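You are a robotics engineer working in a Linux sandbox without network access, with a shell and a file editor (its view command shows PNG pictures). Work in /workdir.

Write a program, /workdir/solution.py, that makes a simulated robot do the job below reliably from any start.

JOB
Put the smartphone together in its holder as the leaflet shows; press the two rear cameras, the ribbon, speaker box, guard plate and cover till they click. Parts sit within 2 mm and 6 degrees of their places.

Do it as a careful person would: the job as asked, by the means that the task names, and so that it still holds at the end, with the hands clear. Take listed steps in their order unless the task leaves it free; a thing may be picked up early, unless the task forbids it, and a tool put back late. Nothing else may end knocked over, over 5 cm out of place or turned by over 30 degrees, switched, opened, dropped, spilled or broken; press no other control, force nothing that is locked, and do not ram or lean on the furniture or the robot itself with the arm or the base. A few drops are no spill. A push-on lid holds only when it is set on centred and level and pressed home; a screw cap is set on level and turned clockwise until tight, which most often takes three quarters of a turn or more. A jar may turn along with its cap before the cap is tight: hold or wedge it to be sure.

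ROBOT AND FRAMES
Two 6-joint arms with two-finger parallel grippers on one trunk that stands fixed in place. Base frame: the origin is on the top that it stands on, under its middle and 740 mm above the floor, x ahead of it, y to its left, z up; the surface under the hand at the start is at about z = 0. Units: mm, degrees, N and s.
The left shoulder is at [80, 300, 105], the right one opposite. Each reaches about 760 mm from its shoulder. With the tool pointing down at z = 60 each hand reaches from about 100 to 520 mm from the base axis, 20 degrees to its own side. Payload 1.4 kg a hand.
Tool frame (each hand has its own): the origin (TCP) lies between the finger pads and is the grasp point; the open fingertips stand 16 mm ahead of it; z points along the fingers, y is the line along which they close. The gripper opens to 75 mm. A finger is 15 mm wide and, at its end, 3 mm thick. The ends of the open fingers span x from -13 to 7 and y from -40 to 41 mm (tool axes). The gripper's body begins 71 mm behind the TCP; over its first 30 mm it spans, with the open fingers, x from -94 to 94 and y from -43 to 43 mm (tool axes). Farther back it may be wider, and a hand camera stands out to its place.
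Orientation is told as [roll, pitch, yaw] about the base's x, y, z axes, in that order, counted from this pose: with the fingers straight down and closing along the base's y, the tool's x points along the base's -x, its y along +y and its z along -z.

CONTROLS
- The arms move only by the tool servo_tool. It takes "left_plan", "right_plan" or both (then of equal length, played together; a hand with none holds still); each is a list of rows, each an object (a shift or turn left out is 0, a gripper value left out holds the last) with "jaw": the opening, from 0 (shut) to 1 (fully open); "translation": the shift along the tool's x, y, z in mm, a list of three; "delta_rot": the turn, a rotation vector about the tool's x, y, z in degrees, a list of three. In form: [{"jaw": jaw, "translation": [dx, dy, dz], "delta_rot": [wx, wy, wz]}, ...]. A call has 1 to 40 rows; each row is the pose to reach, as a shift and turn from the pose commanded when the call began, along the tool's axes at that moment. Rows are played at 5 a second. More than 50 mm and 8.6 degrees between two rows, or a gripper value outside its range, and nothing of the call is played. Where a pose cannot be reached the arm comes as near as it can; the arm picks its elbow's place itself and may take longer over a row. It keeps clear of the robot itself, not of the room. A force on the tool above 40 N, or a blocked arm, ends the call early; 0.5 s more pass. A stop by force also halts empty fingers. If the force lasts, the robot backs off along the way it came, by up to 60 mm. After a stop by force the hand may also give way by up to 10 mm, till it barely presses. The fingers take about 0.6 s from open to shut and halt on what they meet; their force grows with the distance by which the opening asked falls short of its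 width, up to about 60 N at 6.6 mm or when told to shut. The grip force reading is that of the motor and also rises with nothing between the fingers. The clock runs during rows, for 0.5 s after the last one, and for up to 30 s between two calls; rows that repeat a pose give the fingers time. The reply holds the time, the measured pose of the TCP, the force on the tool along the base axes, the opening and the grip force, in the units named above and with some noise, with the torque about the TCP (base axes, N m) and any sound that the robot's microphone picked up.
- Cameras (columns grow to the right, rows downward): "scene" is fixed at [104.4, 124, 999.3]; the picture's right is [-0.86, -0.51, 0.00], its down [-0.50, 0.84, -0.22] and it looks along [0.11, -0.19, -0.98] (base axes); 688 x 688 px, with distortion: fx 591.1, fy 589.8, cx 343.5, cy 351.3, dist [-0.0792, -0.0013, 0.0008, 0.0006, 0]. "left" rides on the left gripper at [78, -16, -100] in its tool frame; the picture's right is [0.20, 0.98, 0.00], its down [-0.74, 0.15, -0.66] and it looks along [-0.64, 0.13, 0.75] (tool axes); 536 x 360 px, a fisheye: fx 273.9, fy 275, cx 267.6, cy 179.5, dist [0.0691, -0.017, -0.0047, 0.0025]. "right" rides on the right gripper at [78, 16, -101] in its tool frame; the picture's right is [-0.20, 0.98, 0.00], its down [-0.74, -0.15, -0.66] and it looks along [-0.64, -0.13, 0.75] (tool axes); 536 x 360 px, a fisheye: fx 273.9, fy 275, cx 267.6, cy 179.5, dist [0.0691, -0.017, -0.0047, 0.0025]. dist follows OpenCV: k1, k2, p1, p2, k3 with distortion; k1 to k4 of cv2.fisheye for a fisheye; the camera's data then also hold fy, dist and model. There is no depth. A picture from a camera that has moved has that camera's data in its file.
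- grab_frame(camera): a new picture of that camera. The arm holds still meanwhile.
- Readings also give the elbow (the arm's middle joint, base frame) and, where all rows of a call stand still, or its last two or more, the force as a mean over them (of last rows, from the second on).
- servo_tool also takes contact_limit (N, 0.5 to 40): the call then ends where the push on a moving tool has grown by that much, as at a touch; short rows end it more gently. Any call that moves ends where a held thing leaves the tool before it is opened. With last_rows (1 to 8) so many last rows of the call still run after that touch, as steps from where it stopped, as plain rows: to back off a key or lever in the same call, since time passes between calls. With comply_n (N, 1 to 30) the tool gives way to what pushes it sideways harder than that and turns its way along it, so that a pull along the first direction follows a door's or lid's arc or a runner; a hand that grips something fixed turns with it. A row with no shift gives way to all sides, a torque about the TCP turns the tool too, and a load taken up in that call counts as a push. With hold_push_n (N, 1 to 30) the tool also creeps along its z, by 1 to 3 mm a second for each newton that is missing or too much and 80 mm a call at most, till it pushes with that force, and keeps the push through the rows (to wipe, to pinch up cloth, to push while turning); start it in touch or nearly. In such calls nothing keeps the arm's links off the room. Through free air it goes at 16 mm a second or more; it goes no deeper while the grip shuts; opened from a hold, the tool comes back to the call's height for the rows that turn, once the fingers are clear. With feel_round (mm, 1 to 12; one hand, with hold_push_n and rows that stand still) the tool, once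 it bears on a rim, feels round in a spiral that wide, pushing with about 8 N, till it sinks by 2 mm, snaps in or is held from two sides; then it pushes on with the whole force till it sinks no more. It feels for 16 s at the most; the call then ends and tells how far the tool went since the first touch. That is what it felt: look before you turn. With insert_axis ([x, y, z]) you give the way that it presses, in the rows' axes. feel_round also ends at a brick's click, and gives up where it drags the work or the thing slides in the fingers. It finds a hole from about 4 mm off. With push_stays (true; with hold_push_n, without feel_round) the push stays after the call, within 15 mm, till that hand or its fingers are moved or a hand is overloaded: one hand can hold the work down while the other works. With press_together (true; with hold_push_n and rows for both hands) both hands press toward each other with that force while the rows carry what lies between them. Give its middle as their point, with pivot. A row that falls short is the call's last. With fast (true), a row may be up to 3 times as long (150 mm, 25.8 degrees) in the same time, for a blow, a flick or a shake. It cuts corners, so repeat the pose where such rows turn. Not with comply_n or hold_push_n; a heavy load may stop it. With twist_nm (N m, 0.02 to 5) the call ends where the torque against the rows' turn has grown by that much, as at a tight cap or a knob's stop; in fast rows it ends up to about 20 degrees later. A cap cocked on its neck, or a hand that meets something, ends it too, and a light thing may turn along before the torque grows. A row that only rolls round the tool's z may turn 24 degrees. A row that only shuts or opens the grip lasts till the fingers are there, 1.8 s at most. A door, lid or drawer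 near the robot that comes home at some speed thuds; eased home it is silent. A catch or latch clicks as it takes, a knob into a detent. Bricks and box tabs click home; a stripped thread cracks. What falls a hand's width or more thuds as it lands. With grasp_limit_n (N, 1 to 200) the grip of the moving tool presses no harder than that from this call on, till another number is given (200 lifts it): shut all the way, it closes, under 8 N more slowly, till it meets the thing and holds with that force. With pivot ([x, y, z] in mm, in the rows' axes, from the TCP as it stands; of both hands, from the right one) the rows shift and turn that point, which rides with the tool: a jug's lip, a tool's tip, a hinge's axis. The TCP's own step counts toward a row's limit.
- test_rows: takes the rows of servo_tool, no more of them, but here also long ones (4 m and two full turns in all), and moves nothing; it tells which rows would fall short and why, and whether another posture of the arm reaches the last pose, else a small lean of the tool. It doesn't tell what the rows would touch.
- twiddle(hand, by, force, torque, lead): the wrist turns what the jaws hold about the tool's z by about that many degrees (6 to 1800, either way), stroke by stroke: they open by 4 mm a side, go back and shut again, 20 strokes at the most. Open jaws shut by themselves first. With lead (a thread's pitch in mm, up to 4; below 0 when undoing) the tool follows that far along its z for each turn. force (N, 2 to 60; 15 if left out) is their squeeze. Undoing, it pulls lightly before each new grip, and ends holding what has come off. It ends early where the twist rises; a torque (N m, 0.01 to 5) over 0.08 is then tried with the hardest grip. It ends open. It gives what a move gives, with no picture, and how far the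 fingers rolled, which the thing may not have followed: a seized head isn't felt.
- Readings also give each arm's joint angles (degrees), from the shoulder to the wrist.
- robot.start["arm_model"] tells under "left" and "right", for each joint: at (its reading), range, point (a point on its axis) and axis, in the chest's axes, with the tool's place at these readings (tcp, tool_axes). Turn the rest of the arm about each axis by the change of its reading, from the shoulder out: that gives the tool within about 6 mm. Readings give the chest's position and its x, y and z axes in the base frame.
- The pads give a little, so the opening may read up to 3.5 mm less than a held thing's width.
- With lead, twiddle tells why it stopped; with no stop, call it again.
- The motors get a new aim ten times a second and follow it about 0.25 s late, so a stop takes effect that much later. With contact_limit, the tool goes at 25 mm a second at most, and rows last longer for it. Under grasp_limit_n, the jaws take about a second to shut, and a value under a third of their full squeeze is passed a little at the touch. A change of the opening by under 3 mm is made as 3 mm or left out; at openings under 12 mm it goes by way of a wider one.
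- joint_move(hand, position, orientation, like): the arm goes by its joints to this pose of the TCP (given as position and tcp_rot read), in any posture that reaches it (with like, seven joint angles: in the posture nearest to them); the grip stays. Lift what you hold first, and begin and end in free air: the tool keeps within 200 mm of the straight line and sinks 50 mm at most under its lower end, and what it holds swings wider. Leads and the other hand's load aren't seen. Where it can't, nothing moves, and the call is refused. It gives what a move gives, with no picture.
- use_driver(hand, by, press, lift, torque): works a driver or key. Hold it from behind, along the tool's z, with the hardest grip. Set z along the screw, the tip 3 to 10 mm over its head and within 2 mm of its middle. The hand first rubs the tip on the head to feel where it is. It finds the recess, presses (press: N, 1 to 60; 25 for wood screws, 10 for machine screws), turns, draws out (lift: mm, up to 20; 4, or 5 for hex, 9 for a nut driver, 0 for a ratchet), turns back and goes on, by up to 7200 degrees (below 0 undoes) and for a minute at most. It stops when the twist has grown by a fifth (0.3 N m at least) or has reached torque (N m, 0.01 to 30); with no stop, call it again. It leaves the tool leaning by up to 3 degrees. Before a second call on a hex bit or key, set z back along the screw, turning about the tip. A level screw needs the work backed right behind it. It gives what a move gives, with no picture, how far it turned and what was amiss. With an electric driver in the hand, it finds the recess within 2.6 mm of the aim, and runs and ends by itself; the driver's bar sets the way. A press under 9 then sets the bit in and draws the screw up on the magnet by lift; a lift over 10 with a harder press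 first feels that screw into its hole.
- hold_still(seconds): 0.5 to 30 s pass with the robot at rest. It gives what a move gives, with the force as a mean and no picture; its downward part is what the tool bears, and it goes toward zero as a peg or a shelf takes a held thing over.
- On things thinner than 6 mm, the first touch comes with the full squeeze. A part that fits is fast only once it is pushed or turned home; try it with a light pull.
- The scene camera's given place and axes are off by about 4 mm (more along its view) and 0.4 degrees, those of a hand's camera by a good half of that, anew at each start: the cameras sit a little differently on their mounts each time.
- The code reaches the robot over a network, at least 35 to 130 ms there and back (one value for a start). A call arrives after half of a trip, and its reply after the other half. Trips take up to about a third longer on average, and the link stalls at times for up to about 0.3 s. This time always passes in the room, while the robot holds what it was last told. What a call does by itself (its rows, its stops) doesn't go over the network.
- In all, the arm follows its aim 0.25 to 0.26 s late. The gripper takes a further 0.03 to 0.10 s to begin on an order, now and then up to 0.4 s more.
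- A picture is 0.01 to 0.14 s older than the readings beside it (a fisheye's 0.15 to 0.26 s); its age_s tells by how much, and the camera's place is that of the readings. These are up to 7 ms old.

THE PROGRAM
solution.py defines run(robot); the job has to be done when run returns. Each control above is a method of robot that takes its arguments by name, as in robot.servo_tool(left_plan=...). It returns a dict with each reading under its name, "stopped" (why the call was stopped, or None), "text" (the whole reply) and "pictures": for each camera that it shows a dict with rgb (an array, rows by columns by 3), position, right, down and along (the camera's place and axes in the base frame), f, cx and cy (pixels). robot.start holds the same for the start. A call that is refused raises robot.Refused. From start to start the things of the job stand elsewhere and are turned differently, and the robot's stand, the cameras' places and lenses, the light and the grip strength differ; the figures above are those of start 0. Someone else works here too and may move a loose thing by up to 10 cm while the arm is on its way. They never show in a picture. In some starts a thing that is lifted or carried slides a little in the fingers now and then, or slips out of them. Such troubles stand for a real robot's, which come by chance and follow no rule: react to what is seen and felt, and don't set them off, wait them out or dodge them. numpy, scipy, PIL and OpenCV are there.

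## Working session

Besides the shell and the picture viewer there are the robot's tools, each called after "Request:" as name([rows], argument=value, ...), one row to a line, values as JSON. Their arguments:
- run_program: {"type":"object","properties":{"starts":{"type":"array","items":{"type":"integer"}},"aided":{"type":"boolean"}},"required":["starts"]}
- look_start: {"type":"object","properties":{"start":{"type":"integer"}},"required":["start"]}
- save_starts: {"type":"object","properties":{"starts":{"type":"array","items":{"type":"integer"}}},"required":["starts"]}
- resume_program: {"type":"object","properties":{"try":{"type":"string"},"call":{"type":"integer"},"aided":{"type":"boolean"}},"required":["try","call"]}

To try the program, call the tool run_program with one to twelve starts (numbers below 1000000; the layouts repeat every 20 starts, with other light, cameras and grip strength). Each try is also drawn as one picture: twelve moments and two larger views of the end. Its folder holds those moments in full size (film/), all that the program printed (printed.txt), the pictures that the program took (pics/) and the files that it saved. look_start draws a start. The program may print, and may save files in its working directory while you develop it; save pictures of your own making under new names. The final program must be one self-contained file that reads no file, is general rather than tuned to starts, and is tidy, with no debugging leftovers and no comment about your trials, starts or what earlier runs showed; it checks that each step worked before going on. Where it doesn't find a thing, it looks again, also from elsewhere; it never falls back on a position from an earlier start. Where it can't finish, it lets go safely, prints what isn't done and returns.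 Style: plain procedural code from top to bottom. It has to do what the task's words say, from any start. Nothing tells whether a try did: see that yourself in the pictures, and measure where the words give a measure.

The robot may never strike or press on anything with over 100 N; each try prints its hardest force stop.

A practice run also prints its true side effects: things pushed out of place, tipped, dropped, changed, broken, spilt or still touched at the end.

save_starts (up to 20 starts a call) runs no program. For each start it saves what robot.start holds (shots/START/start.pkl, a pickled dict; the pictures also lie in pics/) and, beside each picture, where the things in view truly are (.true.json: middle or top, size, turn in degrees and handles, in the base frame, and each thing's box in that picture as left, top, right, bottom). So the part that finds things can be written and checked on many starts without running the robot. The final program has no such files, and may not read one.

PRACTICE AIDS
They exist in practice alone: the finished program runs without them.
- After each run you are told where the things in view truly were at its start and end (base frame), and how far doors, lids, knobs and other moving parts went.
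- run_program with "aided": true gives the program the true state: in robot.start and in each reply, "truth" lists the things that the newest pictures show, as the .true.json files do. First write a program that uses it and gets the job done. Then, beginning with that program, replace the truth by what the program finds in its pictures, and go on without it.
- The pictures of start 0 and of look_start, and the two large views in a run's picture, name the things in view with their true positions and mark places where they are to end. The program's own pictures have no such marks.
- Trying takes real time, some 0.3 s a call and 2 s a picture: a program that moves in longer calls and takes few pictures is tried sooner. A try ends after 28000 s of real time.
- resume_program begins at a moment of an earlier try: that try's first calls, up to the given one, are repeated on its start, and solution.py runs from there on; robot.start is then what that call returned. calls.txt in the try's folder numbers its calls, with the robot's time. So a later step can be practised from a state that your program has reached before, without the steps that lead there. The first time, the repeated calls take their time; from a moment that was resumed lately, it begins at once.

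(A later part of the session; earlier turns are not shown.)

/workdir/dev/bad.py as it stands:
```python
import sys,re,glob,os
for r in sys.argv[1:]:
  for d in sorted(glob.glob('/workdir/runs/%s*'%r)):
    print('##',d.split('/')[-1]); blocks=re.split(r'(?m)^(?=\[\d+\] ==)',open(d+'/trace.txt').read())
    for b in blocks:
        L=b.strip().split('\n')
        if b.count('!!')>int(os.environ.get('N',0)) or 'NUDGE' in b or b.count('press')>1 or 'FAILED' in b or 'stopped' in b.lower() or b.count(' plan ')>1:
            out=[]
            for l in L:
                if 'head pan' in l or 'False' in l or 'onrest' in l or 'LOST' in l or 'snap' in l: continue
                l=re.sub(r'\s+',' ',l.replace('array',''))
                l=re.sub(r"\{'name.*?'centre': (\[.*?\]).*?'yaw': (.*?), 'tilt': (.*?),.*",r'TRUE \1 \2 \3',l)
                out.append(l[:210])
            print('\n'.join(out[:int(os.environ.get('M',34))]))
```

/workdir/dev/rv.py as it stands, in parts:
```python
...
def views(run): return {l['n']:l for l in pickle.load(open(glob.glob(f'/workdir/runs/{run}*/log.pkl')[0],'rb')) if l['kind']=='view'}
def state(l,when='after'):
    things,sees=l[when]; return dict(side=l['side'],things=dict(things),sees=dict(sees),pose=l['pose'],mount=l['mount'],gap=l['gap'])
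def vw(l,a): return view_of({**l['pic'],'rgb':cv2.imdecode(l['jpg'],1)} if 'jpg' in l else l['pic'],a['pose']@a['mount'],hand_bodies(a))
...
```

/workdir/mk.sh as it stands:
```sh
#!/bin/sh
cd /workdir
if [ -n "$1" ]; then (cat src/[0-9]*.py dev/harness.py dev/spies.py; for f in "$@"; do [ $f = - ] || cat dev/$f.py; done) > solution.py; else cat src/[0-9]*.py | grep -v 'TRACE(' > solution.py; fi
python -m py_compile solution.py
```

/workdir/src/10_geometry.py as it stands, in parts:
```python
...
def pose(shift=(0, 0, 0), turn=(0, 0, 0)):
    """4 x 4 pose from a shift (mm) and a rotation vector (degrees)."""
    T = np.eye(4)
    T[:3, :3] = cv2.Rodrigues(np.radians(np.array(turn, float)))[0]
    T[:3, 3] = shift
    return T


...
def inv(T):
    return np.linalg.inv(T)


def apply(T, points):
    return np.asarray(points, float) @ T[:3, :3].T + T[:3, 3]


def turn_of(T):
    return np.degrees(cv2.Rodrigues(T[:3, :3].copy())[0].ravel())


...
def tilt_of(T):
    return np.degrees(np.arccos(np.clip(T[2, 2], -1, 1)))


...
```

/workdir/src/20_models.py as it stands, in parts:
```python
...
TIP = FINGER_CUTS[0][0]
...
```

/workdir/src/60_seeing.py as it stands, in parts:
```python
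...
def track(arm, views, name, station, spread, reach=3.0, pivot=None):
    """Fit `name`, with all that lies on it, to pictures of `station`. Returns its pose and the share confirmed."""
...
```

```bash
cd /workdir && (timeout 280 python dev/mock.py 2 only:coin,cover slip:cover > /tmp/m2.txt 2>&1 & timeout 280 python dev/mock.py 4 only:guard,cover move:cover:40,50,20 off:guard:3,-4,5 > /tmp/m4.txt 2>&1; wait); tail -5 /tmp/m2.txt /tmp/m4.txt; cut -c1-170 /tmp/mock/2/trace.txt | tail -40;  cut -c1-170 /tmp/mock/4/trace.txt | tail -50
```

```text
[9] spot small rest [280. 313.   0.] [ 274.67  306.39   -0.07    0.     -0.01 -107.  ]
[14] spot holder [300.  63.   0.] [299.96  63.55  -0.18  -0.     0.06 -89.98]
[19] spot rear cover [ 64. 332.   0.] False
[21] spot rear cover [335.  -7.   0.] [394.32  46.25  -0.5   -0.4   -0.11 -79.19]
[26] spot large rest [ 285. -198.    0.] [ 268.5  -193.85    0.      0.      0.    -84.98]
[26] == coin motor
[26]   plan right (180, 0, 0) frame 
[30]   onrest 1.00 0.89 [0.09 0.03 0.  ]
[34]   brought [ 0.    0.25 -0.    0.09 -0.07 -0.55] calls 4
[35]   grasp gap 8.9 12 
[40]   held 0.94 [-0.   -0.03  0.03 -0.17  0.04 -0.  ] gap 8.9 
[44]   brought [ 0.01  0.1   0.3  -0.02 -0.19  0.09] calls 4
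[44]   held 0.91 [ 0.01 -0.    0.03 -0.08  0.34 -0.  ] gap 8.9 
[50]   examined 0.97 0.89 [ 0.04 -0.01  0.02 -0.01 -0.08 -0.  ] 
[50] == rear cover
[50]   plan left (0, 0, 0) frame 
[58]   brought [-0.29  0.04 -0.24  0.06  0.07 -0.04] calls 2
[59]   grasp gap 67.80000000000001 12 
[61]   !! play Gone('rear cover')
[61]   LOST rear cover
[65] spot rear cover [300.  64.   0.] False
[67]    sight holder 12 0.5 None
[67]    sight holder 12 0.66 1.00
[71]   examined 0.97 0.81 [-0.12  0.29  1.12  1.58 -0.95 -0.16] 
[71] spot rear cover [300.  64.   0.] 1.83 ('holder', array([-0.1 ,  0.3 , 12.32,  1.58, -0.95, -0.16]), array([300.27,  63.56,  12.27,   0.43,  -1.93, -90.14])) None
[71]   press
[77]   touched [ 0.3  -0.32 -0.12 -0.06 -0.09 -0.02] calls 2
[78]    >> heard: snap
[9] spot small rest [320. 289.   0.] [304.23 289.98  -0.01   0.06   0.11 -82.98]
[14] spot holder [305.  59.   0.] [304.52  58.97  -0.15  -0.02   0.   -89.99]
[19] spot rear cover [461. -15.   0.] [ 445.23  -10.07    0.      0.      0.   -176.  ]
[24] spot large rest [ 280. -203.    0.] [ 268.14 -199.31    0.      0.      0.    -73.03]
[24] == guard plate
[24]   plan left (90, 0, 0) frame 
[30]   onrest 1.00 0.80 [ 0.   -0.    0.02]
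[32]   brought [-0.16 -0.34 -0.02 -0.05  0.02 -0.06] calls 2
[33]   grasp gap 30.599999999999998 12 
[38]   held 0.96 [-0.   -0.05  0.06 -0.01  0.32  0.18] gap 30.599999999999998 
[42]   brought [-0.12 -0.06 -0.13 -0.09  0.08 -0.32] calls 4
[42]   held 0.99 [ 0.01 -0.02  0.01  0.05  0.3   0.05] gap 30.599999999999998 
[48]   examined 0.56 0.48 [ 2.56  0.61  0.6  -0.21 -0.36  5.06] 
[48]   plan left (90, 0, 0) frame touch
[52]   onrest 0.52 0.47 [-89.42 -75.11   5.04]
[54]   touched [-0.08 -0.26  0.34 -0.03  0.04 -0.05] calls 2
[55]   grasp gap 30.599999999999998 12 
[58]   held 0.99 [-0.01 -4.74 -0.06  0.35  0.58 -0.  ] gap 30.599999999999998 
[60]   brought [-0.18  0.22  0.02  0.01  0.06  0.04] calls 2
[60]   held 0.99 [ 0.01 -4.8   0.04  0.21  0.46 -0.08] gap 30.599999999999998 
[66]   examined 0.99 0.86 [-0.03 -0.02  1.27  0.16  0.13 -0.01] 
[66]   press
[72]   touched [-0.14 -0.05  0.02  0.03  0.09 -0.03] calls 2
[73]    >> heard: snap
[75] == rear cover
[75]   plan right (180, 0, -12) frame 
[79]    sight rear cover 12 0.5 None
[79]    sight rear cover 12 0.66 None
[79]   !! observe Gone('rear cover')
[79]   LOST rear cover
[83] spot rear cover [445. -10.   0.] [ 485.19   40.      0.      0.      0.   -156.01]
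[83]   plan right (180, 35, -12) frame 
[91]   brought [ 0.01  0.15  0.06  0.06  0.   -0.  ] calls 4
[92]   grasp gap 67.80000000000001 12 
[97]   held 0.98 [-0.03  0.01 -0.1   0.1  -0.02  0.02] gap 67.80000000000001 
[101]   brought [-0.08  0.33 -0.16  0.03  0.07  0.03] calls 4
[101]   held 0.98 [ 0.43  0.07  0.35 -0.   -0.18  0.13] gap 67.80000000000001 
[107]   examined 0.99 0.79 [ 0.03 -0.08  1.53 -0.71  0.06  0.01] 
[107]   press
[113]   touched [ 0.07  0.16  0.21  0.01 -0.09 -0.08] calls 2
[114]    >> heard: snaptail: option used in invalid context -- 5
```

```bash
cd /workdir && tail -n 3 /tmp/m2.txt; tail -n 3 /tmp/m4.txt; N=0 M=30 python dev/bad.py 035 | cut -c1-160 | head -150; ./mk.sh t7
```

```text
The phone is put together.
real s 46 cpu 46 calls 82 sim 101.2000000000009
The phone is put together.
real s 50 cpu 54 calls 118 sim 141.40000000000052
## 035_start500
## 035_start501
## 035_start502
## 035_start503
## 035_start504
[521] == rear cover
[521] plan right (180, 0, -12) frame 
[547] brought [-0. 0.12 0.29 0.04 -0.12 0.04] calls 20
[548] grasp gap 68.2 10.0 
[553] sight holder 5 0.56
[553] held 0.84 [ 0.42 0.1 1.67 -0.19 -0.88 0.29] gap 68.2 
[557] sight holder 3 0.61
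[559] sight holder 3 0.58
[563] sight holder 3 0.60
[565] sight holder 3 0.59
[567] sight holder 3 0.55
[569] sight holder 3 0.58
[571] sight holder 3 0.58
[573] sight holder 3 0.00
[573] !! observe Gone('holder')
[586] spot holder [291. -18. 0.] [288.52 74.91 0. 0. 0. -85.71]
[586] plan right (180, 0, -12) frame 
[590] sight holder 5 0.58
[590] held 0.85 [-0.12 -0.33 5.25 -3.95 2.01 0.24] gap 68.5 
[610] !! bring Mishap('the hand did not come to its place')
[612] plan right (180, 0, -12) holder 
[616] held 0.91 [ 0.12 -0.32 5.93 -4.73 -1.11 0.06] gap 68.2 
[636] !! bring Mishap('the hand did not come to its place')
[638] plan right (180, 0, -12) holder 
[640] held 0.89 [ 0.12 -0.32 5.88 -4.66 -1.1 0.05] gap 68.2 
[646] brought [ 0.42 -0.68 0.49 -0.01 0.11 -0.03] calls 6
[646] held 0.91 [ 0.11 -0.32 5.88 -4.71 -1.09 0.06] gap 68.2 
[652] examined 0.98 0.06 [ 69.83 -125.33 -11.62 0.03 0.06 0.36] 
[652] plan left (0, 0, 0) frame 
[666] brought [ 0.16 0.21 -0.09 0.07 -0.21 0.11] calls 8
## 035_start505
[84] == ear speaker
[84] plan right (90, 0, 0) frame 
[92] brought [-0.24 -0.03 -0.17 0.01 0.04 0.05] calls 4
[93] grasp gap 7.0 35.1 
[98] held 0.96 [-0.02 0.07 0.68 -2.14 -0.02 0.17] gap 7.0 
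[136] brought [-0.1 0.11 0.46 -0.36 0.13 -1. ] calls 38
[136] held 0.87 [-0.01 0.02 0.48 -2.92 0.04 0.15] gap 7.0 
[142] examined 0.66 0.26 [ 1.31 0.34 0.08 -0.11 -0.39 0.94] 
[142] NUDGE
[154] touched [-0.53 0.14 -0.71 -0.09 -0. 0.15] calls 8
[162] examined 0.75 0.35 [-0.45 -0.18 0.07 0.04 -0.24 -0.38]
## 035_start506
[333] == guard plate
[333] plan left (90, 0, 0) frame 
[343] brought [ 0.79 -0.04 0.46 -0.27 -0.13 -2.31] calls 4
[344] grasp gap 31.0 16.4 
[346] >> stopped in row 10 (left hand): the held thing left the tool; the commanded pose is now the measured one
[346] !! play Gone('guard plate')
[354] examined 0.84 0.67 [ -9.63 -12.85 0.54 0.42 -0.89 -2.65] 
[354] spot guard plate [279. -63. 0.] ('holder', ([-63.78, -21.04, 14.96, 0.42, -0.87, -2.49]), ([281.14, -61.35, 20.18, 0.39, 2.4 , -93.76])) None
[354] plan right (90, 0, 0) frame touch
[368] touched [-1.57 1. -0.93 0.06 0.46 0.02] calls 8
[369] grasp gap 30.8 14.4 
[372] held 0.61 [ 0.07 -0.18 0.3 0.35 -0.73 -0.23] gap 30.8 
[406] brought [-0.23 0.31 -0.27 -0.35 -0.1 0.13] calls 34
[406] held 0.58 [ 0.08 -0.11 0.23 0.8 0. -0.06] gap 30.8 
[412] examined 0.85 0.70 [-0.11 -0.18 1.17 -0.06 0.47 -0.16] 
[412] press
[418] touched [ 0.05 0.16 -0.07 -0.06 0.06 -0.06] calls 2
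## 035_start507
## 035_start512
[411] == speaker box
[411] plan right (90, 0, 0) frame 
[421] brought [ 0.08 0.5 -0.13 -0.14 0.04 0.09] calls 4
[422] grasp gap 22.6 13.5 
[426] >> stopped in row 6 (right hand): the held thing left the tool; the commanded pose is now the measured one
[426] !! play Gone('speaker box')
[444] examined 0.27 0.52 [ 2.82 -1.76 0.14 0.78 5.05 1.34] 
[444] spot speaker box [ 301. -220.] ('holder', ([60.43, 7.51, 14.36, 0.82, 5.11, 1.46]), ([ 291.16, -172.24, 37.17, 2.2 , -3.16, -86.22])) None
[444] plan right (180, 0, 0) frame touch
[452] touched [-0.39 -0.87 -1.43 -0.53 -0.03 -0.04] calls 4
[453] grasp gap 41.8 12.6 
[456] held 0.70 [-4.93 -0. 0.75 -0.1 -2.21 -0.38] gap 41.8 
[466] brought [-0.08 -0.07 0.38 -0.08 0.11 0.12] calls 10
[466] held 0.76 [-4.71 -0.06 1.07 0.38 -2.37 -0.63] gap 41.8 
[472] examined 0.78 0.76 [-0.03 -0.01 1.32 0.07 0.61 0.1 ] 
[472] press
[478] touched [ 0.18 0.27 -1.1 -0.05 -0.11 -0.14] calls 2
[514] == rear cover
[514] plan right (0, 0, 0) holder 
[524] brought [ 0.19 0.65 -0.05 0.1 -0.06 -0.03] calls 4
[525] grasp gap 68.2 12.9 
[530] held 0.93 [ 0.57 0. 0.39 0.16 0.02 -0.03] gap 68.2 
[538] brought [ 0.01 -0.05 -0.05 -0.13 0.1 -0.18] calls 8
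[538] held 0.90 [ 0.56 -0. 0.44 0.23 -0.03 -0.04] gap 68.2 
[544] examined 0.95 0.08 [ 1.1 125.34 -11.81 0.48 -0.49 179.85] 
[544] plan right (180, 0, 0) frame touch
[554] touched [-0.44 -0.34 -1.03 -0.12 -0.02 -0.1 ] calls 6
[555] grasp gap 68.2 15.0 
[560] held 0.76 [ 0.37 0.24 -0.88 -1.07 -0.1 0.1 ] gap 68.2 
[561] >> stopped in row 6 (right hand): the held thing left the tool; the commanded pose is now the measured one
[561] !! play Gone('rear cover')
[604] FAILED rear cover
## 035_start514
## 035_start518
[414] == rear cover
[414] plan left (180, 0, 0) holder 
[420] brought [ 0.37 0.36 -0.26 0.28 0.18 0.08] calls 2
[421] grasp gap 68.4 13.2 
[426] held 0.79 [-0.06 -0.04 0.19 0.13 0.09 -0.03] gap 68.4 
[432] brought [ 0.22 0.44 0.3 -0.16 -0.15 0.24] calls 6
[432] held 0.78 [-0.02 -0.03 0.25 0.08 0.07 -0. ] gap 68.4 
[438] examined 0.92 0.09 [-68.89 125.57 -11.33 0.13 0.1 -0.46] 
[438] plan left (0, 0, 0) frame 
[444] brought [-0.34 0.59 -0.16 0.16 0.08 -0.1 ] calls 2
[445] grasp gap 68.0 15.1 
[450] held 0.94 [ 0.18 0. -0.16 0.07 -0.6 -0.2 ] gap 68.0 
[454] brought [-0. -0.43 0.02 0.01 -0.15 -0.11] calls 4
[454] held 0.90 [ 0.19 0.03 -0.17 -0.04 -0.59 -0.16] gap 68.0 
[460] examined 0.80 0.53 [-0.02 0.04 1.04 -0.18 0.01 -0.06] 
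[460] press
[466] touched [ 0.11 0.38 -0.15 0.1 0.12 -0.07] calls 2
## 035_start519
```

```bash
cd /workdir && sed -n '/== rear cover/,$p' runs/035_start504/trace.txt | cut -c1-190 | head -70; cat dev/full.py; cat runs/035_start504/printed.txt | head -20
```

```text
[521] == rear cover
[521]   plan right (180, 0, -12) frame 
[547]   brought [-0.    0.12  0.29  0.04 -0.12  0.04] calls 20
[548]   grasp gap 68.2 10.0 
[553]    sight holder 5 0.56
[553]   held 0.84 [ 0.42  0.1   1.67 -0.19 -0.88  0.29] gap 68.2 
[557]    sight holder 3 0.61
[559]    sight holder 3 0.58
[563]    sight holder 3 0.60
[565]    sight holder 3 0.59
[567]    sight holder 3 0.55
[569]    sight holder 3 0.58
[571]    sight holder 3 0.58
[573]    sight holder 3 0.00
[573]   !! observe Gone('holder')
[573]   LOST holder
[577] spot holder [281.  78.   0.] False
[582] spot holder [291.  59.   0.] False
[584] spot holder [291. 136.   0.] False
[586] spot holder [291. -18.   0.] [288.52  74.91   0.     0.     0.   -85.71]
[586]   plan right (180, 0, -12) frame 
[590]    sight holder 5 0.58
[590]   held 0.85 [-0.12 -0.33  5.25 -3.95  2.01  0.24] gap 68.5 
[610]   !! bring Mishap('the hand did not come to its place')
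[612]   plan right (180, 0, -12) holder 
[616]   held 0.91 [ 0.12 -0.32  5.93 -4.73 -1.11  0.06] gap 68.2 
[636]   !! bring Mishap('the hand did not come to its place')
[638]   plan right (180, 0, -12) holder 
[640]   held 0.89 [ 0.12 -0.32  5.88 -4.66 -1.1   0.05] gap 68.2 
[646]   brought [ 0.42 -0.68  0.49 -0.01  0.11 -0.03] calls 6
[646]   held 0.91 [ 0.11 -0.32  5.88 -4.71 -1.09  0.06] gap 68.2 
[652]   examined 0.98 0.06 [  69.83 -125.33  -11.62    0.03    0.06    0.36] 
[652]   plan left (0, 0, 0) frame 
[658]   onrest 0.84 0.05 [  69.87 -125.15    0.59]
[666]   brought [ 0.16  0.21 -0.09  0.07 -0.21  0.11] calls 8
[667]   grasp gap 68.2 11.7 
[672]   held 0.93 [ 0.38 -0.04 -0.44  0.24 -0.39 -0.13] gap 68.2 
[678]   brought [ 0.46 -0.02 -0.07 -0.38 -0.24  0.02] calls 6
[678]   held 0.83 [ 0.42 -0.01 -0.42  0.06 -0.43 -0.1 ] gap 68.2 
[684]   examined 0.73 0.53 [-0.02  0.07  1.   -0.22  0.   -0.06] 
[684]   press
[692]   touched [ 0.32  0.3  -0.14  0.12  0.13  0.14] calls 4
[695]    >> heard: snap
"""python dev/full.py RUN:n[:before] ... -> whole pictures with the model's outlines"""
import sys; sys.path.insert(0,'/workdir/dev')
from rv import *
ims=[]
for arg in sys.argv[1:]:
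    run,n,*w=arg.split(':'); V=views(run); l=V[min(V,key=lambda k:abs(k-int(n)))]; a=state(l,*w); v=vw(l,a); st=nearest(a)
    c=render(v,scene(a,v,st)); e=(abs(np.diff(c,axis=0,append=c[-1:])).sum(2)+abs(np.diff(c,axis=1,append=c[:,-1:])).sum(2))>12
    im=v['image'].copy(); im[e]=im[e]*0.55+np.array([0,255,0])*0.45; im=np.clip(im,0,255).astype(np.uint8); cv2.putText(im,'%s %d'%(run[-3:],l['n']),(3,14),0,0.5,(255,255,0),1); ims.append(im)
    if st in a['things'] or True: print(arg,st,[(k,show(v_[1])) for k,v_ in a['things'].items() if k==l['tag']]) if 0 else None
save(tile(ims,2))
The phone is put together.
real s 1875 cpu 87 calls 699 sim 1060.7
```

```bash
cd /workdir && python dev/full.py 035_start504:553 035_start504:571 035_start504:573 035_start504:577 035_start504:586 035_start504:590; python - <<'E'
import pickle,numpy as np
np.set_printoptions(suppress=True,precision=1,linewidth=200)
L=pickle.load(open('/workdir/runs/035_start504/log.pkl','rb'))
for l in L:
    if l['kind']=='call' and 548<=l['n']<=612:
        r=l['rep']; print(l['n'],l['name'],len(l['kw'].get('right_plan',l['kw'].get('left_plan',[]))),'R' if 'right_plan' in l['kw'] else 'L',np.array(r['right_position']),np.array(r['right_tcp_rot']),np.array(r['right_contact_force']),r['right_finger_gap'])
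E
```

```text
548 servo_tool 8 R [442.3   2.4  21.4] [  0.5 -14.8   7.9] [-3.7 -2.9  0. ] 68.2
549 servo_tool 9 R [443.6   2.8  39.6] [  0.6 -15.1   7.9] [-1.1 -0.4 -3. ] 68.2
550 servo_tool 17 R [281.8  70.   69.5] [ -2.2 -13.8  95.1] [4.4 7.8 1.5] 68.2
552 servo_tool 13 R [274.4  72.1  45.3] [-15.6 -14.7  97.9] [-2.1 -7.7  0.6] 68.2
554 servo_tool 11 R [273.9  72.5  44.1] [-15.6 -14.8  97.3] [-3.3 -8.7  2.9] 68.2
556 servo_tool 11 R [272.8  72.9  44.2] [-16.6 -14.7  97.8] [-3.1 -9.2  4.7] 68.2
558 servo_tool 11 R [272.1  73.1  44.1] [-18.  -14.8  97.8] [-2.  -7.9  6.6] 68.2
560 servo_tool 11 R [271.9  73.4  43.7] [-18.1 -14.4  97.6] [-2.8 -8.9  8.8] 68.5
562 servo_tool 11 R [271.9  73.5  43.2] [-17.5 -14.5  97.4] [-3.1 -8.3 10.1] 68.2
564 servo_tool 11 R [271.4  73.4  43.3] [-18.2 -14.5  97.3] [-4.  -8.8 11.7] 68.2
566 servo_tool 11 R [271.4  73.3  42.8] [-17.9 -14.8  97.3] [-3.2 -9.9 13.6] 68.2
568 servo_tool 11 R [270.6  73.5  43.5] [-19.1 -14.6  97.5] [-3.8 -8.  16.5] 68.2
570 servo_tool 11 R [272.   73.5  41. ] [-16.  -14.4  96.9] [-4.3 -8.9 16.8] 68.2
572 servo_tool 12 R [271.2  74.6  36. ] [-17.3 -14.4  97.1] [-2.5 -7.5 16.5] 68.2
574 servo_tool 9 R [272.5  74.   70.3] [-17.2 -14.2  97.1] [ 1.2  0.3 -3.3] 68.2
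575 joint_move 0 L [272.5  73.4  69.4] [-17.1 -14.1  97. ] [ 0.9  0.  -1.2] 68.2
576 servo_tool 9 R [254.8  30.8 115.9] [-0.1  0.  59.8] [-4.5 -6.2 -2.3] 68.2
578 servo_tool 24 R [ 174.8 -467.7  130.1] [ -0.7   0.4 -55.1] [-1.7  1.6 -0.8] 68.2
579 joint_move 0 L [ 175.7 -467.9  128.9] [ -0.5   0.8 -55. ] [-2.5  4.7 -2.2] 68.2
581 servo_tool 26 R [263.   24.5 111.8] [ 1.3  0.4 57.3] [-5.5 -7.6 -3.1] 68.2
583 servo_tool 4 R [238.7  39.9 112.5] [ 0.   0.3 62.7] [-2.1 -3.6 -1.1] 68.2
585 servo_tool 6 R [301.8  -9.6 110.7] [-0.2  0.3 50.2] [4.1 5.  1.2] 68.2
587 servo_tool 10 R [286.   71.9  68.6] [ -1.9 -14.4  94.4] [5.7 7.5 1.8] 68.2
589 servo_tool 12 R [275.7  65.7  34.5] [ -8.8 -12.7  95.5] [-5.5 -8.8 10.9] 68.5
591 servo_tool 15 R [290.1  81.2  33. ] [ -4.8 -13.6  94.4] [-4.1 -8.6  9. ] 68.2
593 servo_tool 9 R [289.2  81.4  34. ] [ -6.1 -13.5  94.6] [-2.6 -8.4  8.9] 68.2
595 servo_tool 9 R [289.   81.8  34.1] [ -6.2 -13.   94.9] [-3.2 -9.2  8.1] 68.2
597 servo_tool 9 R [289.2  81.6  34.1] [ -6.1 -13.2  94.8] [-3.1 -8.6  8.5] 68.2
599 servo_tool 9 R [288.9  81.9  34.5] [ -6.6 -13.   95.3] [-4.1 -7.5  7.9] 68.2
601 servo_tool 9 R [289.   81.4  34.9] [ -6.9 -13.2  95. ] [-3.4 -7.9  7.3] 68.2
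603 servo_tool 9 R [288.9  81.6  34.9] [ -6.9 -12.8  95.1] [-2.5 -5.6  8.4] 68.2
605 servo_tool 9 R [289.1  81.5  34.6] [ -6.4 -12.8  95. ] [-1.6 -6.3  7.3] 68.2
607 servo_tool 9 R [288.8  81.5  35.1] [ -7.1 -12.7  95.2] [-3.5 -6.9  6.2] 68.2
609 servo_tool 9 R [288.9  81.5  35.1] [ -7.1 -12.8  95.3] [-3.2 -7.4  6.8] 68.2
611 servo_tool 8 R [289.9  80.3  69.3] [ -6.9 -12.5  95.2] [ 0.  -0.2 -2.3] 68.2
612 joint_move 0 L [289.8  80.2  68.6] [ -6.8 -12.5  95.1] [-0.7  0.6 -0.1] 68.2
```

View /tmp/v.png

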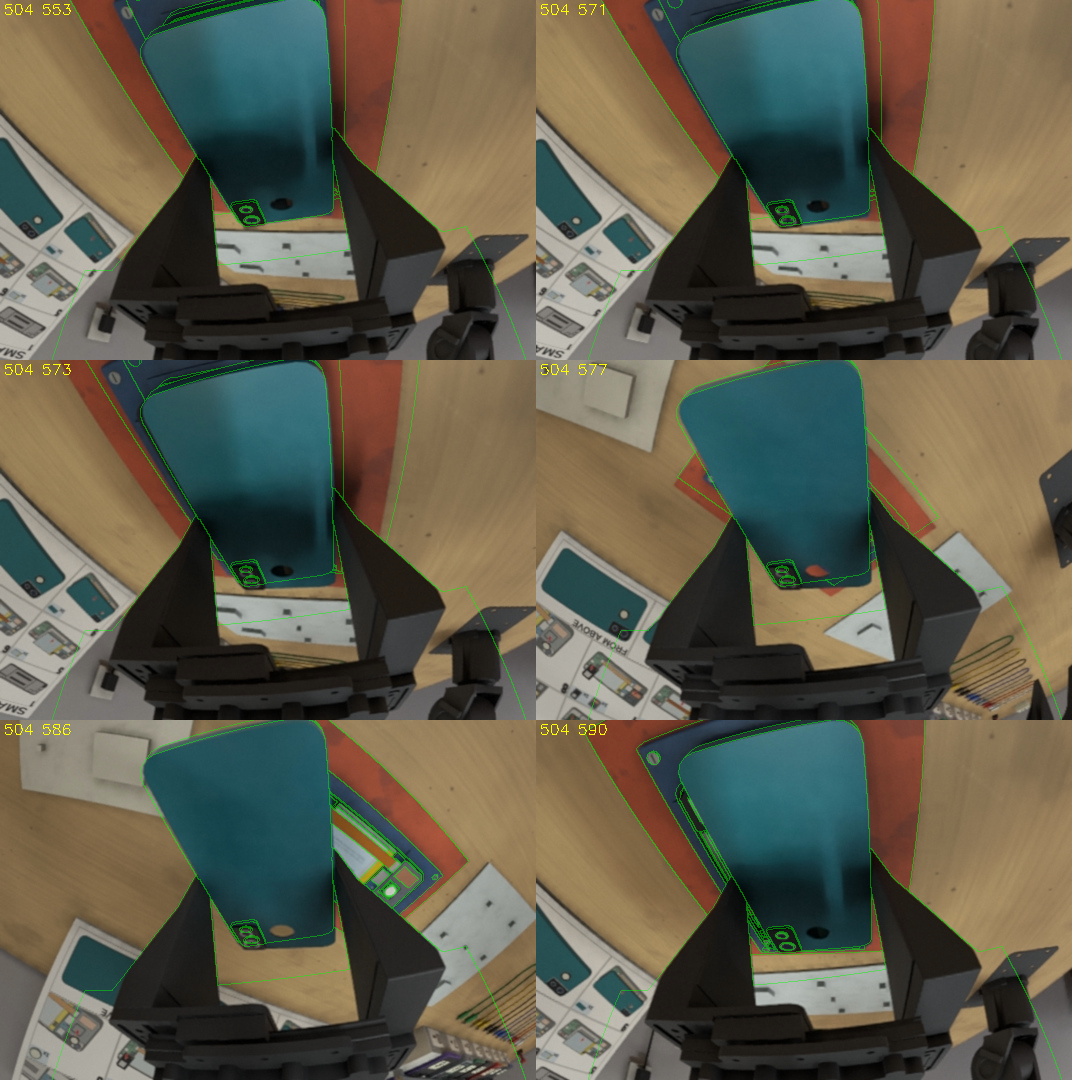

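```bash
cd /workdir && cat dev/rv.py | head -60; python dev/full.py 035_start504:551:before 035_start504:551
```

```text
"""view helper: python dev/rv.py RUN part n1,n2,... [half] -> zooms on the part (after state), plain and overlaid"""
import sys; sys.path.insert(0,'/workdir/dev')
from lib import *
def views(run): return {l['n']:l for l in pickle.load(open(glob.glob(f'/workdir/runs/{run}*/log.pkl')[0],'rb')) if l['kind']=='view'}
def state(l,when='after'):
    things,sees=l[when]; return dict(side=l['side'],things=dict(things),sees=dict(sees),pose=l['pose'],mount=l['mount'],gap=l['gap'])
def vw(l,a): return view_of({**l['pic'],'rgb':cv2.imdecode(l['jpg'],1)} if 'jpg' in l else l['pic'],a['pose']@a['mount'],hand_bodies(a))
def scene(a,v,st): return [(SHAPES[n],inv(v['camera'])@where(a,n)) for n in SHAPES if lineage(a,n)[-1] in (st,a['side'])]+v['blockers']
def nearest(a): return min((s for s in a['sees'] if s!='rear cover'),key=lambda s:np.linalg.norm(a['sees'][s][:2,3]-a['pose'][:2,3]))
def zooms(V,name,ns,half=14,size=260,over=True,gain=1.5):
    ims=[]
    for n in ns:
        l=V[min(V,key=lambda k:abs(k-n))]; a=state(l); v=vw(l,a); st=lineage(a,name)[-1] if name!='tip' else None
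        if st in (None,a['side']): st=nearest(a)
        P=apply(inv(v['camera']),where(a,name)[:3,3] if name!='tip' else apply(a['pose'],(0,0,TIP)))
        ims.append(gam(sample(v['image'],zoom_pixels(v,P,half,size)),gain).copy()); cv2.putText(ims[-1],str(l['n']),(3,14),0,0.5,(255,255,0),1)
        if over: ims.append(overlay(v,scene(a,v,st),P,half,size,gain=gain))
    return ims
if __name__=='__main__':
    V=views(sys.argv[1]); ims=[]
    for arg in sys.argv[2:]:
        name,ns,half=(arg.split(':')+['14'])[:3]; name=([n for n in SHAPES if name in n]+['tip'])[0]
        ims+=zooms(V,name,[int(n) for n in ns.split(',')],float(half))
    save(tile(ims,6 if len(ims)>4 else 4))
```

View /tmp/v.png

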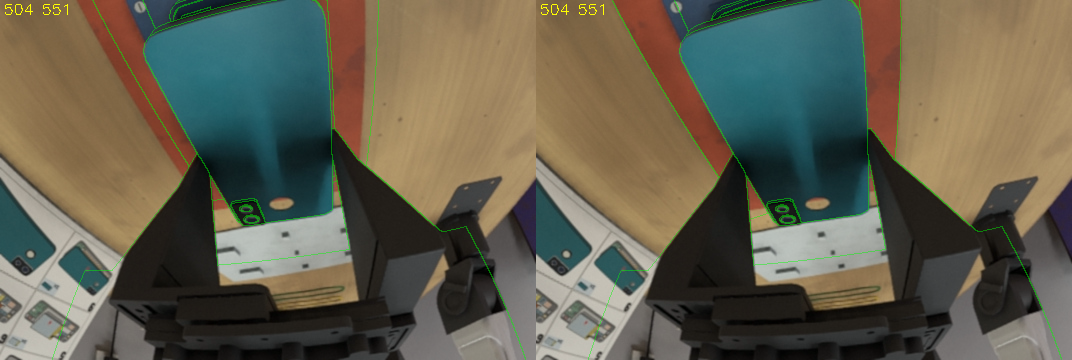

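```bash
cd /workdir && cat > dev/ct.py <<'E'
import sys; sys.path.insert(0,'/workdir/dev')
from rv import *
for d in sorted(sum((glob.glob('/workdir/runs/%s*'%r) for r in sys.argv[1:]),[])):
    try: V=views(d.split('/')[-1])
    except Exception as e: continue
    seq=[]; side=None
    for n,l in sorted(V.items()):
        if l['tag']!='rear cover' or 'after' not in l: continue
        h=l['before'][0].get('rear cover',('',))[0]==l['side']
        if h: side=l['side']; seq.append((n,l['before'][1]['holder'],l['after'][1]['holder'],l['pose']))
        elif seq:
            ref=l['after'][1]['holder']; tip=apply(seq[-1][3],(0,0,TIP))
            f=lambda T: np.r_[(apply(T@inv(ref),tip)-tip)@ref[:3,:3],turn_of(inv(ref)@T)].round(1)
            print(d[-12:],side[0],len(seq),'ref tilt %.1f'%tilt_of(ref),'prior',f(seq[0][1]),'first',f(seq[0][2]),'last',f(seq[-1][2])); seq=[]
E
python dev/ct.py 033 034 035
```

```text
033_start302 l 3 ref tilt 2.3 prior [-1.1  0.1  1.5  0.2  0.3  0.5] first [1.  0.7 0.5 0.1 0.1 0. ] last [-0.1 -0.6 -0.5 -0.1  0.4  0.1]
033_start303 r 4 ref tilt 1.2 prior [-1.3 -0.9 -0.4 -0.1  0.3 -0.4] first [-0.9  0.2  0.4  0.   0.   0.3] last [-0.6 -0.3 -0.1 -0.   0.1  0.1]
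033_start304 r 5 ref tilt 4.1 prior [-1.2 -6.2  1.2 -0.7 -0.5  0.4] first [-2.   0.3  0.6 -0.1  0.3  0.2] last [-0.1 -1.2  0.2  0.  -0.   0. ]
033_start305 r 3 ref tilt 2.7 prior [-4.6  1.1 -3.6 -0.4  1.6 -0.5] first [ 0.8  1.   0.2  0.   0.1 -0.3] last [-0.3 -0.3 -0.   0.1 -0.2  0.1]
033_start307 r 10 ref tilt 3.2 prior [ 4.8 -9.7  5.1  0.8 -0.8  0.4] first [10.6 -0.5 -1.5  0.2 -0.2 -0.4] last [-0.3  0.1 -0.  -0.   0.   0. ]
033_start308 r 4 ref tilt 3.4 prior [-0.9 -1.6 -2.5 -0.8  0.7 -0.5] first [ 0.1 -0.  -0.1 -0.1  0.1  0.1] last [-0.6  0.5  0.3 -0.1 -0.  -0. ]
033_start310 r 7 ref tilt 0.7 prior [ 0.2  0.4  0.1 -0.1  0.2 -0.5] first [-0.7  0.4 -0.1 -0.1 -0.1  0.3] last [-1.5  0.5 -0.1 -0.1 -0.1 -0. ]
033_start312 r 3 ref tilt 2.3 prior [-2.6 -7.1 -2.2 -0.2  0.3 -0.5] first [-0.6  0.6 -0.5 -0.   0.5 -0. ] last [-0.8 -2.  -1.6 -0.3  0.4 -0.3]
033_start314 r 8 ref tilt 3.6 prior [ 2.1  5.1 -1.8  0.9 -1.1  0.2] first [-1.8  1.2  0.6  0.  -0.  -0. ] last [ 0.1 -0.9  0.2 -0.2  0.1  0.1]
033_start317 r 10 ref tilt 0.8 prior [ 0.3  1.  -0.1  0.3 -0.6  0.2] first [ 0.1 -0.2  0.3  0.9 -0.   0. ] last [-0.4 -0.3  0.2  0.1 -0.1  0.1]
033_start318 l 4 ref tilt 2.7 prior [ 6.1  2.7 -0.3 -0.8 -0.2 -0. ] first [ 0.   1.9 -0.8 -0.4 -0.2  0. ] last [ 0.4 -0.3 -0.2 -0.   0.2 -0.2]
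035_start500 r 3 ref tilt 1.5 prior [-0.7 -1.7 -0.7  0.3 -0.4  0.2] first [-0.8 -0.9  0.3  0.5 -0.1  0.2] last [-0.7 -0.6 -0.4  0.4 -0.3  0. ]
035_start501 r 5 ref tilt 3.0 prior [ 3.1 -2.6  0.2  0.5 -1.   0.2] first [ 5.3 -4.9 -0.6  6.3 -0.2  0.3] last [-0.6 -0.6 -0.2  0.  -0.4  0. ]
035_start502 l 5 ref tilt 2.2 prior [-1.5 -0.1  1.2  0.   0.4  0.5] first [ 1.8  0.5  0.3  0.2  0.1 -0. ] last [ 0.1  0.7  0.4  0.2  0.2 -0. ]
035_start503 r 8 ref tilt 1.1 prior [-1.5 -1.2 -0.1  0.2  0.2 -0.4] first [ 3.7 -3.5 -0.4  4.   0.1  0.3] last [-0.6 -0.6  0.1  0.1 -0.1  0. ]
035_start504 r 44 ref tilt 3.8 prior [ 18.9  -0.3 -11.1   0.3  -1.1   0.8] first [ 15.2   2.4 -39.4  13.3  -0.    0.6] last [-0.3 -1.3  0.1 -0.  -0.1  0.1]
035_start504 l 5 ref tilt 0.9 prior [-6.5 -3.9  3.9  0.4 -0.6  0.1] first [-1.2  0.8  0.5  0.2 -0.1 -0.1] last [ 0.1 -0.5 -0.1  0.3  0.1  0. ]
035_start505 r 4 ref tilt 3.0 prior [-5.5  1.7 -3.4 -0.7  1.6 -0.3] first [-0.2  0.8  0.3 -0.2  0.1 -0.1] last [ 0.2 -0.1  0.1 -0.3  0.1 -0.1]
035_start506 r 8 ref tilt 1.0 prior [-0.8 -0.  -1.1 -0.2  0.3 -0.5] first [ 2.  -0.5  0.4 -0.1  0.   0.2] last [ 0.5  0.2  0.2 -0.1  0.1 -0.1]
035_start507 r 8 ref tilt 3.3 prior [  5.6 -10.2   4.9   1.   -0.8   0.4] first [11.  -0.4 -1.8  0.6 -0.9 -0.7] last [ 0.1  0.   0.3 -0.1  0.   0. ]
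035_start512 r 6 ref tilt 1.9 prior [-3.2 -5.9 -0.7 -0.   0.  -0.1] first [-0.6  0.9  0.2  0.3  0.   0.4] last [-1.3 -1.5 -0.3  0.1 -0.1  0.1]
035_start512 r 2 ref tilt 2.2 prior [ 8.3 -5.4 -8.3 -0.5 -0.8  0.1] first [ 6.7 -3.9 -2.5  5.4  0.3  0.5] last [-0.  0. -0.  0.  0.  0.]
035_start514 r 3 ref tilt 3.6 prior [ 1.8  4.4 -1.7  1.1 -1.1  0.1] first [-1.3  0.1  0.3  0.4 -0.1  0.1] last [-0.4 -0.9 -0.1  0.1 -0.1  0.1]
035_start518 l 5 ref tilt 2.6 prior [ 5.7  2.  -0.3 -0.6 -0.5  0.3] first [-0.8  0.9 -1.2 -0.   0.   0.3] last [-0.2 -0.9  0.1  0.2  0.2  0. ]
035_start518 l 4 ref tilt 3.1 prior [-10.2  -1.6  -2.7   0.5   1.   -0.2] first [-9.8  0.8  1.2  0.1  0.1  0.1] last [-0.4 -0.6  0.1 -0.   0.2 -0.2]
035_start519 r 4 ref tilt 5.9 prior [-1.3 -2.8  1.   0.1  0.3 -0.7] first [ 1.3 -2.2 -1.3  0.4 -0.   0. ] last [-0.8  0.6 -0.6  0.3 -0.2  0. ]
```

```bash
cd /workdir && cat > dev/ct2.py <<'E'
import sys; sys.path.insert(0,'/workdir/dev')
from rv import *
for d in sorted(sum((glob.glob('/workdir/runs/%s*'%r) for r in sys.argv[1:]),[])):
    try: V=views(d.split('/')[-1])
    except Exception as e: continue
    seq=[]
    for n,l in sorted(V.items()):
        if l['tag']!='rear cover' or 'after' not in l: continue
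        h=l['before'][0].get('rear cover',('',))[0]==l['side']
        if h: seq.append(l)
        elif seq:
            ref=l['after'][1]['holder']; l0=seq[0]; seq=[]
            if np.linalg.norm(l0['pose'][:2,3]-l['pose'][:2,3])>25: continue
            a=state(l0,'before'); v=vw(l0,a); tip=apply(a['pose'],(0,0,TIP)); prior=a['sees']['holder']
            f=lambda T: np.r_[(apply(T@inv(ref),tip)-tip)@ref[:3,:3],turn_of(inv(ref)@T)].round(1)
            out=[]
            for start,sp,reach in ((prior,[12]*3+[4]*3,31),(prior,[12]*3+[1,1,1],31),(ref,[3]*3+[0.5]*3,9)):
                a['sees']['holder']=start
                T,s=track(a,[v],'holder','holder',sp,reach,pose(tip)); out.append('%s %.2f'%(f(T),s))
            print(d[-7:],l0['n'],' | '.join(out))
E
python dev/ct2.py 033 035
```

```text
tart302 546 [1.1 0.6 0.5 0.1 0.1 0. ] 0.97 | [1.1 0.6 0.5 0.1 0.1 0. ] 0.97 | [0.9 0.6 0.6 0.1 0.1 0. ] 0.97
tart303 527 [-0.9  0.1  0.4  0.   0.   0.3] 0.99 | [-0.9  0.1  0.4  0.   0.   0.3] 0.99 | [-1.9  0.1  0.4  0.  -0.   0.3] 0.93
tart304 465 [-1.8  0.4  0.6 -0.1  0.3  0.2] 0.93 | [-2.   0.5  0.6 -0.2  0.3  0.2] 0.92 | [-1.8  0.4  0.6 -0.1  0.3  0.2] 0.96
tart305 462 [ 0.8  1.   0.2  0.   0.1 -0.3] 0.92 | [ 1.1  1.   0.2  0.   0.2 -0.3] 0.92 | [ 0.6  1.   0.2  0.   0.1 -0.3] 0.91
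tart307 516 [10.2 -0.7 -1.5  0.2 -0.2 -0.4] 0.69 | [12.4 -0.7 -1.5  0.2 -0.3 -0.5] 0.66 | [ 1.9 -0.7 -1.9  0.3 -0.2 -0.3] 0.67
tart308 452 [ 0.2  0.1 -0.1 -0.1  0.1  0.1] 0.99 | [ 0.2  0.1 -0.1 -0.2  0.1  0.1] 0.99 | [ 0.1  0.1 -0.1 -0.1  0.1  0.1] 0.99
tart310 440 [-0.7  0.5 -0.  -0.1 -0.1  0.3] 1.00 | [-0.7  0.5 -0.  -0.1 -0.1  0.3] 1.00 | [-0.7  0.5 -0.  -0.1 -0.1  0.3] 1.00
tart312 478 [-0.2  0.6 -0.4 -0.   0.5 -0. ] 0.74 | [-0.2  0.6 -0.4 -0.   0.5 -0. ] 0.75 | [-0.3  0.6 -0.4 -0.   0.5 -0. ] 0.74
tart314 519 [-1.9  1.2  0.6  0.  -0.  -0. ] 1.00 | [-2.   1.2  0.6  0.  -0.1  0. ] 1.00 | [-1.7  1.2  0.6  0.   0.  -0. ] 0.99
tart317 501 [ 0.  -0.7  0.3  0.8 -0.   0. ] 0.83 | [-0.1 -0.6  0.4  0.8 -0.   0. ] 0.83 | [ 0.  -0.4  0.4  0.7 -0.   0. ] 0.82
tart318 537 [-0.1  2.2 -0.8 -0.4 -0.1  0. ] 0.76 | [-0.1  2.2 -0.8 -0.4 -0.1  0. ] 0.76 | [-0.1  2.2 -0.8 -0.4 -0.1  0. ] 0.76
tart500 413 [-1.  -1.1  0.3  0.5 -0.2  0.2] 0.93 | [-1.  -1.   0.3  0.4 -0.2  0.2] 0.89 | [-0.9 -0.8  0.4  0.3 -0.1  0.2] 0.89
tart501 445 [ 5.4 -8.2 -1.   6.4 -0.1  0.3] 0.76 | [-0.1 -1.6  0.1  1.7 -0.2  0.3] 0.72 | [-1.7  0.8  0.8  0.  -0.1  0.3] 0.98
tart502 521 [ 1.7  0.3  0.2  0.2  0.1 -0.1] 0.95 | [ 1.9  0.3  0.3  0.2  0.1 -0. ] 0.97 | [ 1.6  0.3  0.3  0.2  0.  -0.1] 0.95
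tart503 470 [ 3.8 -5.5 -0.6  4.   0.1  0.3] 0.76 | [ 0.6 -1.3  0.2  1.   0.1  0.3] 0.83 | [-0.3  0.1  0.5  0.1  0.1  0.3] 0.98
tart504 670 [-1.3  0.7  0.5  0.2 -0.1 -0.1] 1.00 | [-1.3  0.7  0.5  0.2 -0.1 -0.1] 1.00 | [-1.3  0.8  0.5  0.2 -0.1 -0.1] 1.00
tart505 510 [-0.1  0.9  0.3 -0.2  0.2 -0.1] 0.97 | [-0.1  0.9  0.3 -0.2  0.2 -0.1] 0.97 | [-0.1  0.9  0.4 -0.2  0.2 -0.1] 0.98
tart506 536 [ 2.  -0.4  0.4 -0.2  0.   0.2] 0.97 | [ 2.  -0.4  0.4 -0.2  0.1  0.2] 0.97 | [ 1.9 -0.4  0.3 -0.1  0.   0.2] 0.97
tart507 562 [10.3 -0.8 -1.7  0.5 -0.8 -0.6] 0.68 | [13.8 -0.7 -1.6  0.5 -0.3 -0.5] 0.66 | [-0.5 -0.6 -1.5  0.4 -0.  -0.4] 0.70
tart512 528 [-0.5  0.6  0.2  0.4  0.   0.4] 0.76 | [-0.5  0.6  0.2  0.3  0.   0.4] 0.75 | [-0.5  0.6  0.2  0.3  0.   0.4] 0.75
tart514 507 [-1.4 -0.2  0.3  0.4 -0.1  0.1] 0.84 | [-1.4 -0.2  0.3  0.4 -0.1  0.1] 0.84 | [-1.4 -0.1  0.3  0.4 -0.1  0.1] 0.84
tart518 424 [-0.8  0.9 -1.2 -0.   0.   0.3] 0.78 | [-0.8  0.9 -1.2 -0.   0.   0.3] 0.78 | [-0.7  0.9 -1.1 -0.   0.1  0.3] 0.78
tart518 448 [-9.3  0.8  1.2  0.1  0.1  0.2] 0.91 | [-9.3  0.8  1.2  0.1  0.1  0.2] 0.91 | [ 0.2  1.   1.3 -0.   0.   0.1] 0.96
tart519 466 [ 1.3 -2.6 -1.4  0.6 -0.   0. ] 0.92 | [ 1.3 -2.4 -1.3  0.4  0.   0. ] 0.94 | [ 1.3 -1.9 -1.   0.1  0.  -0.1] 1.00
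```

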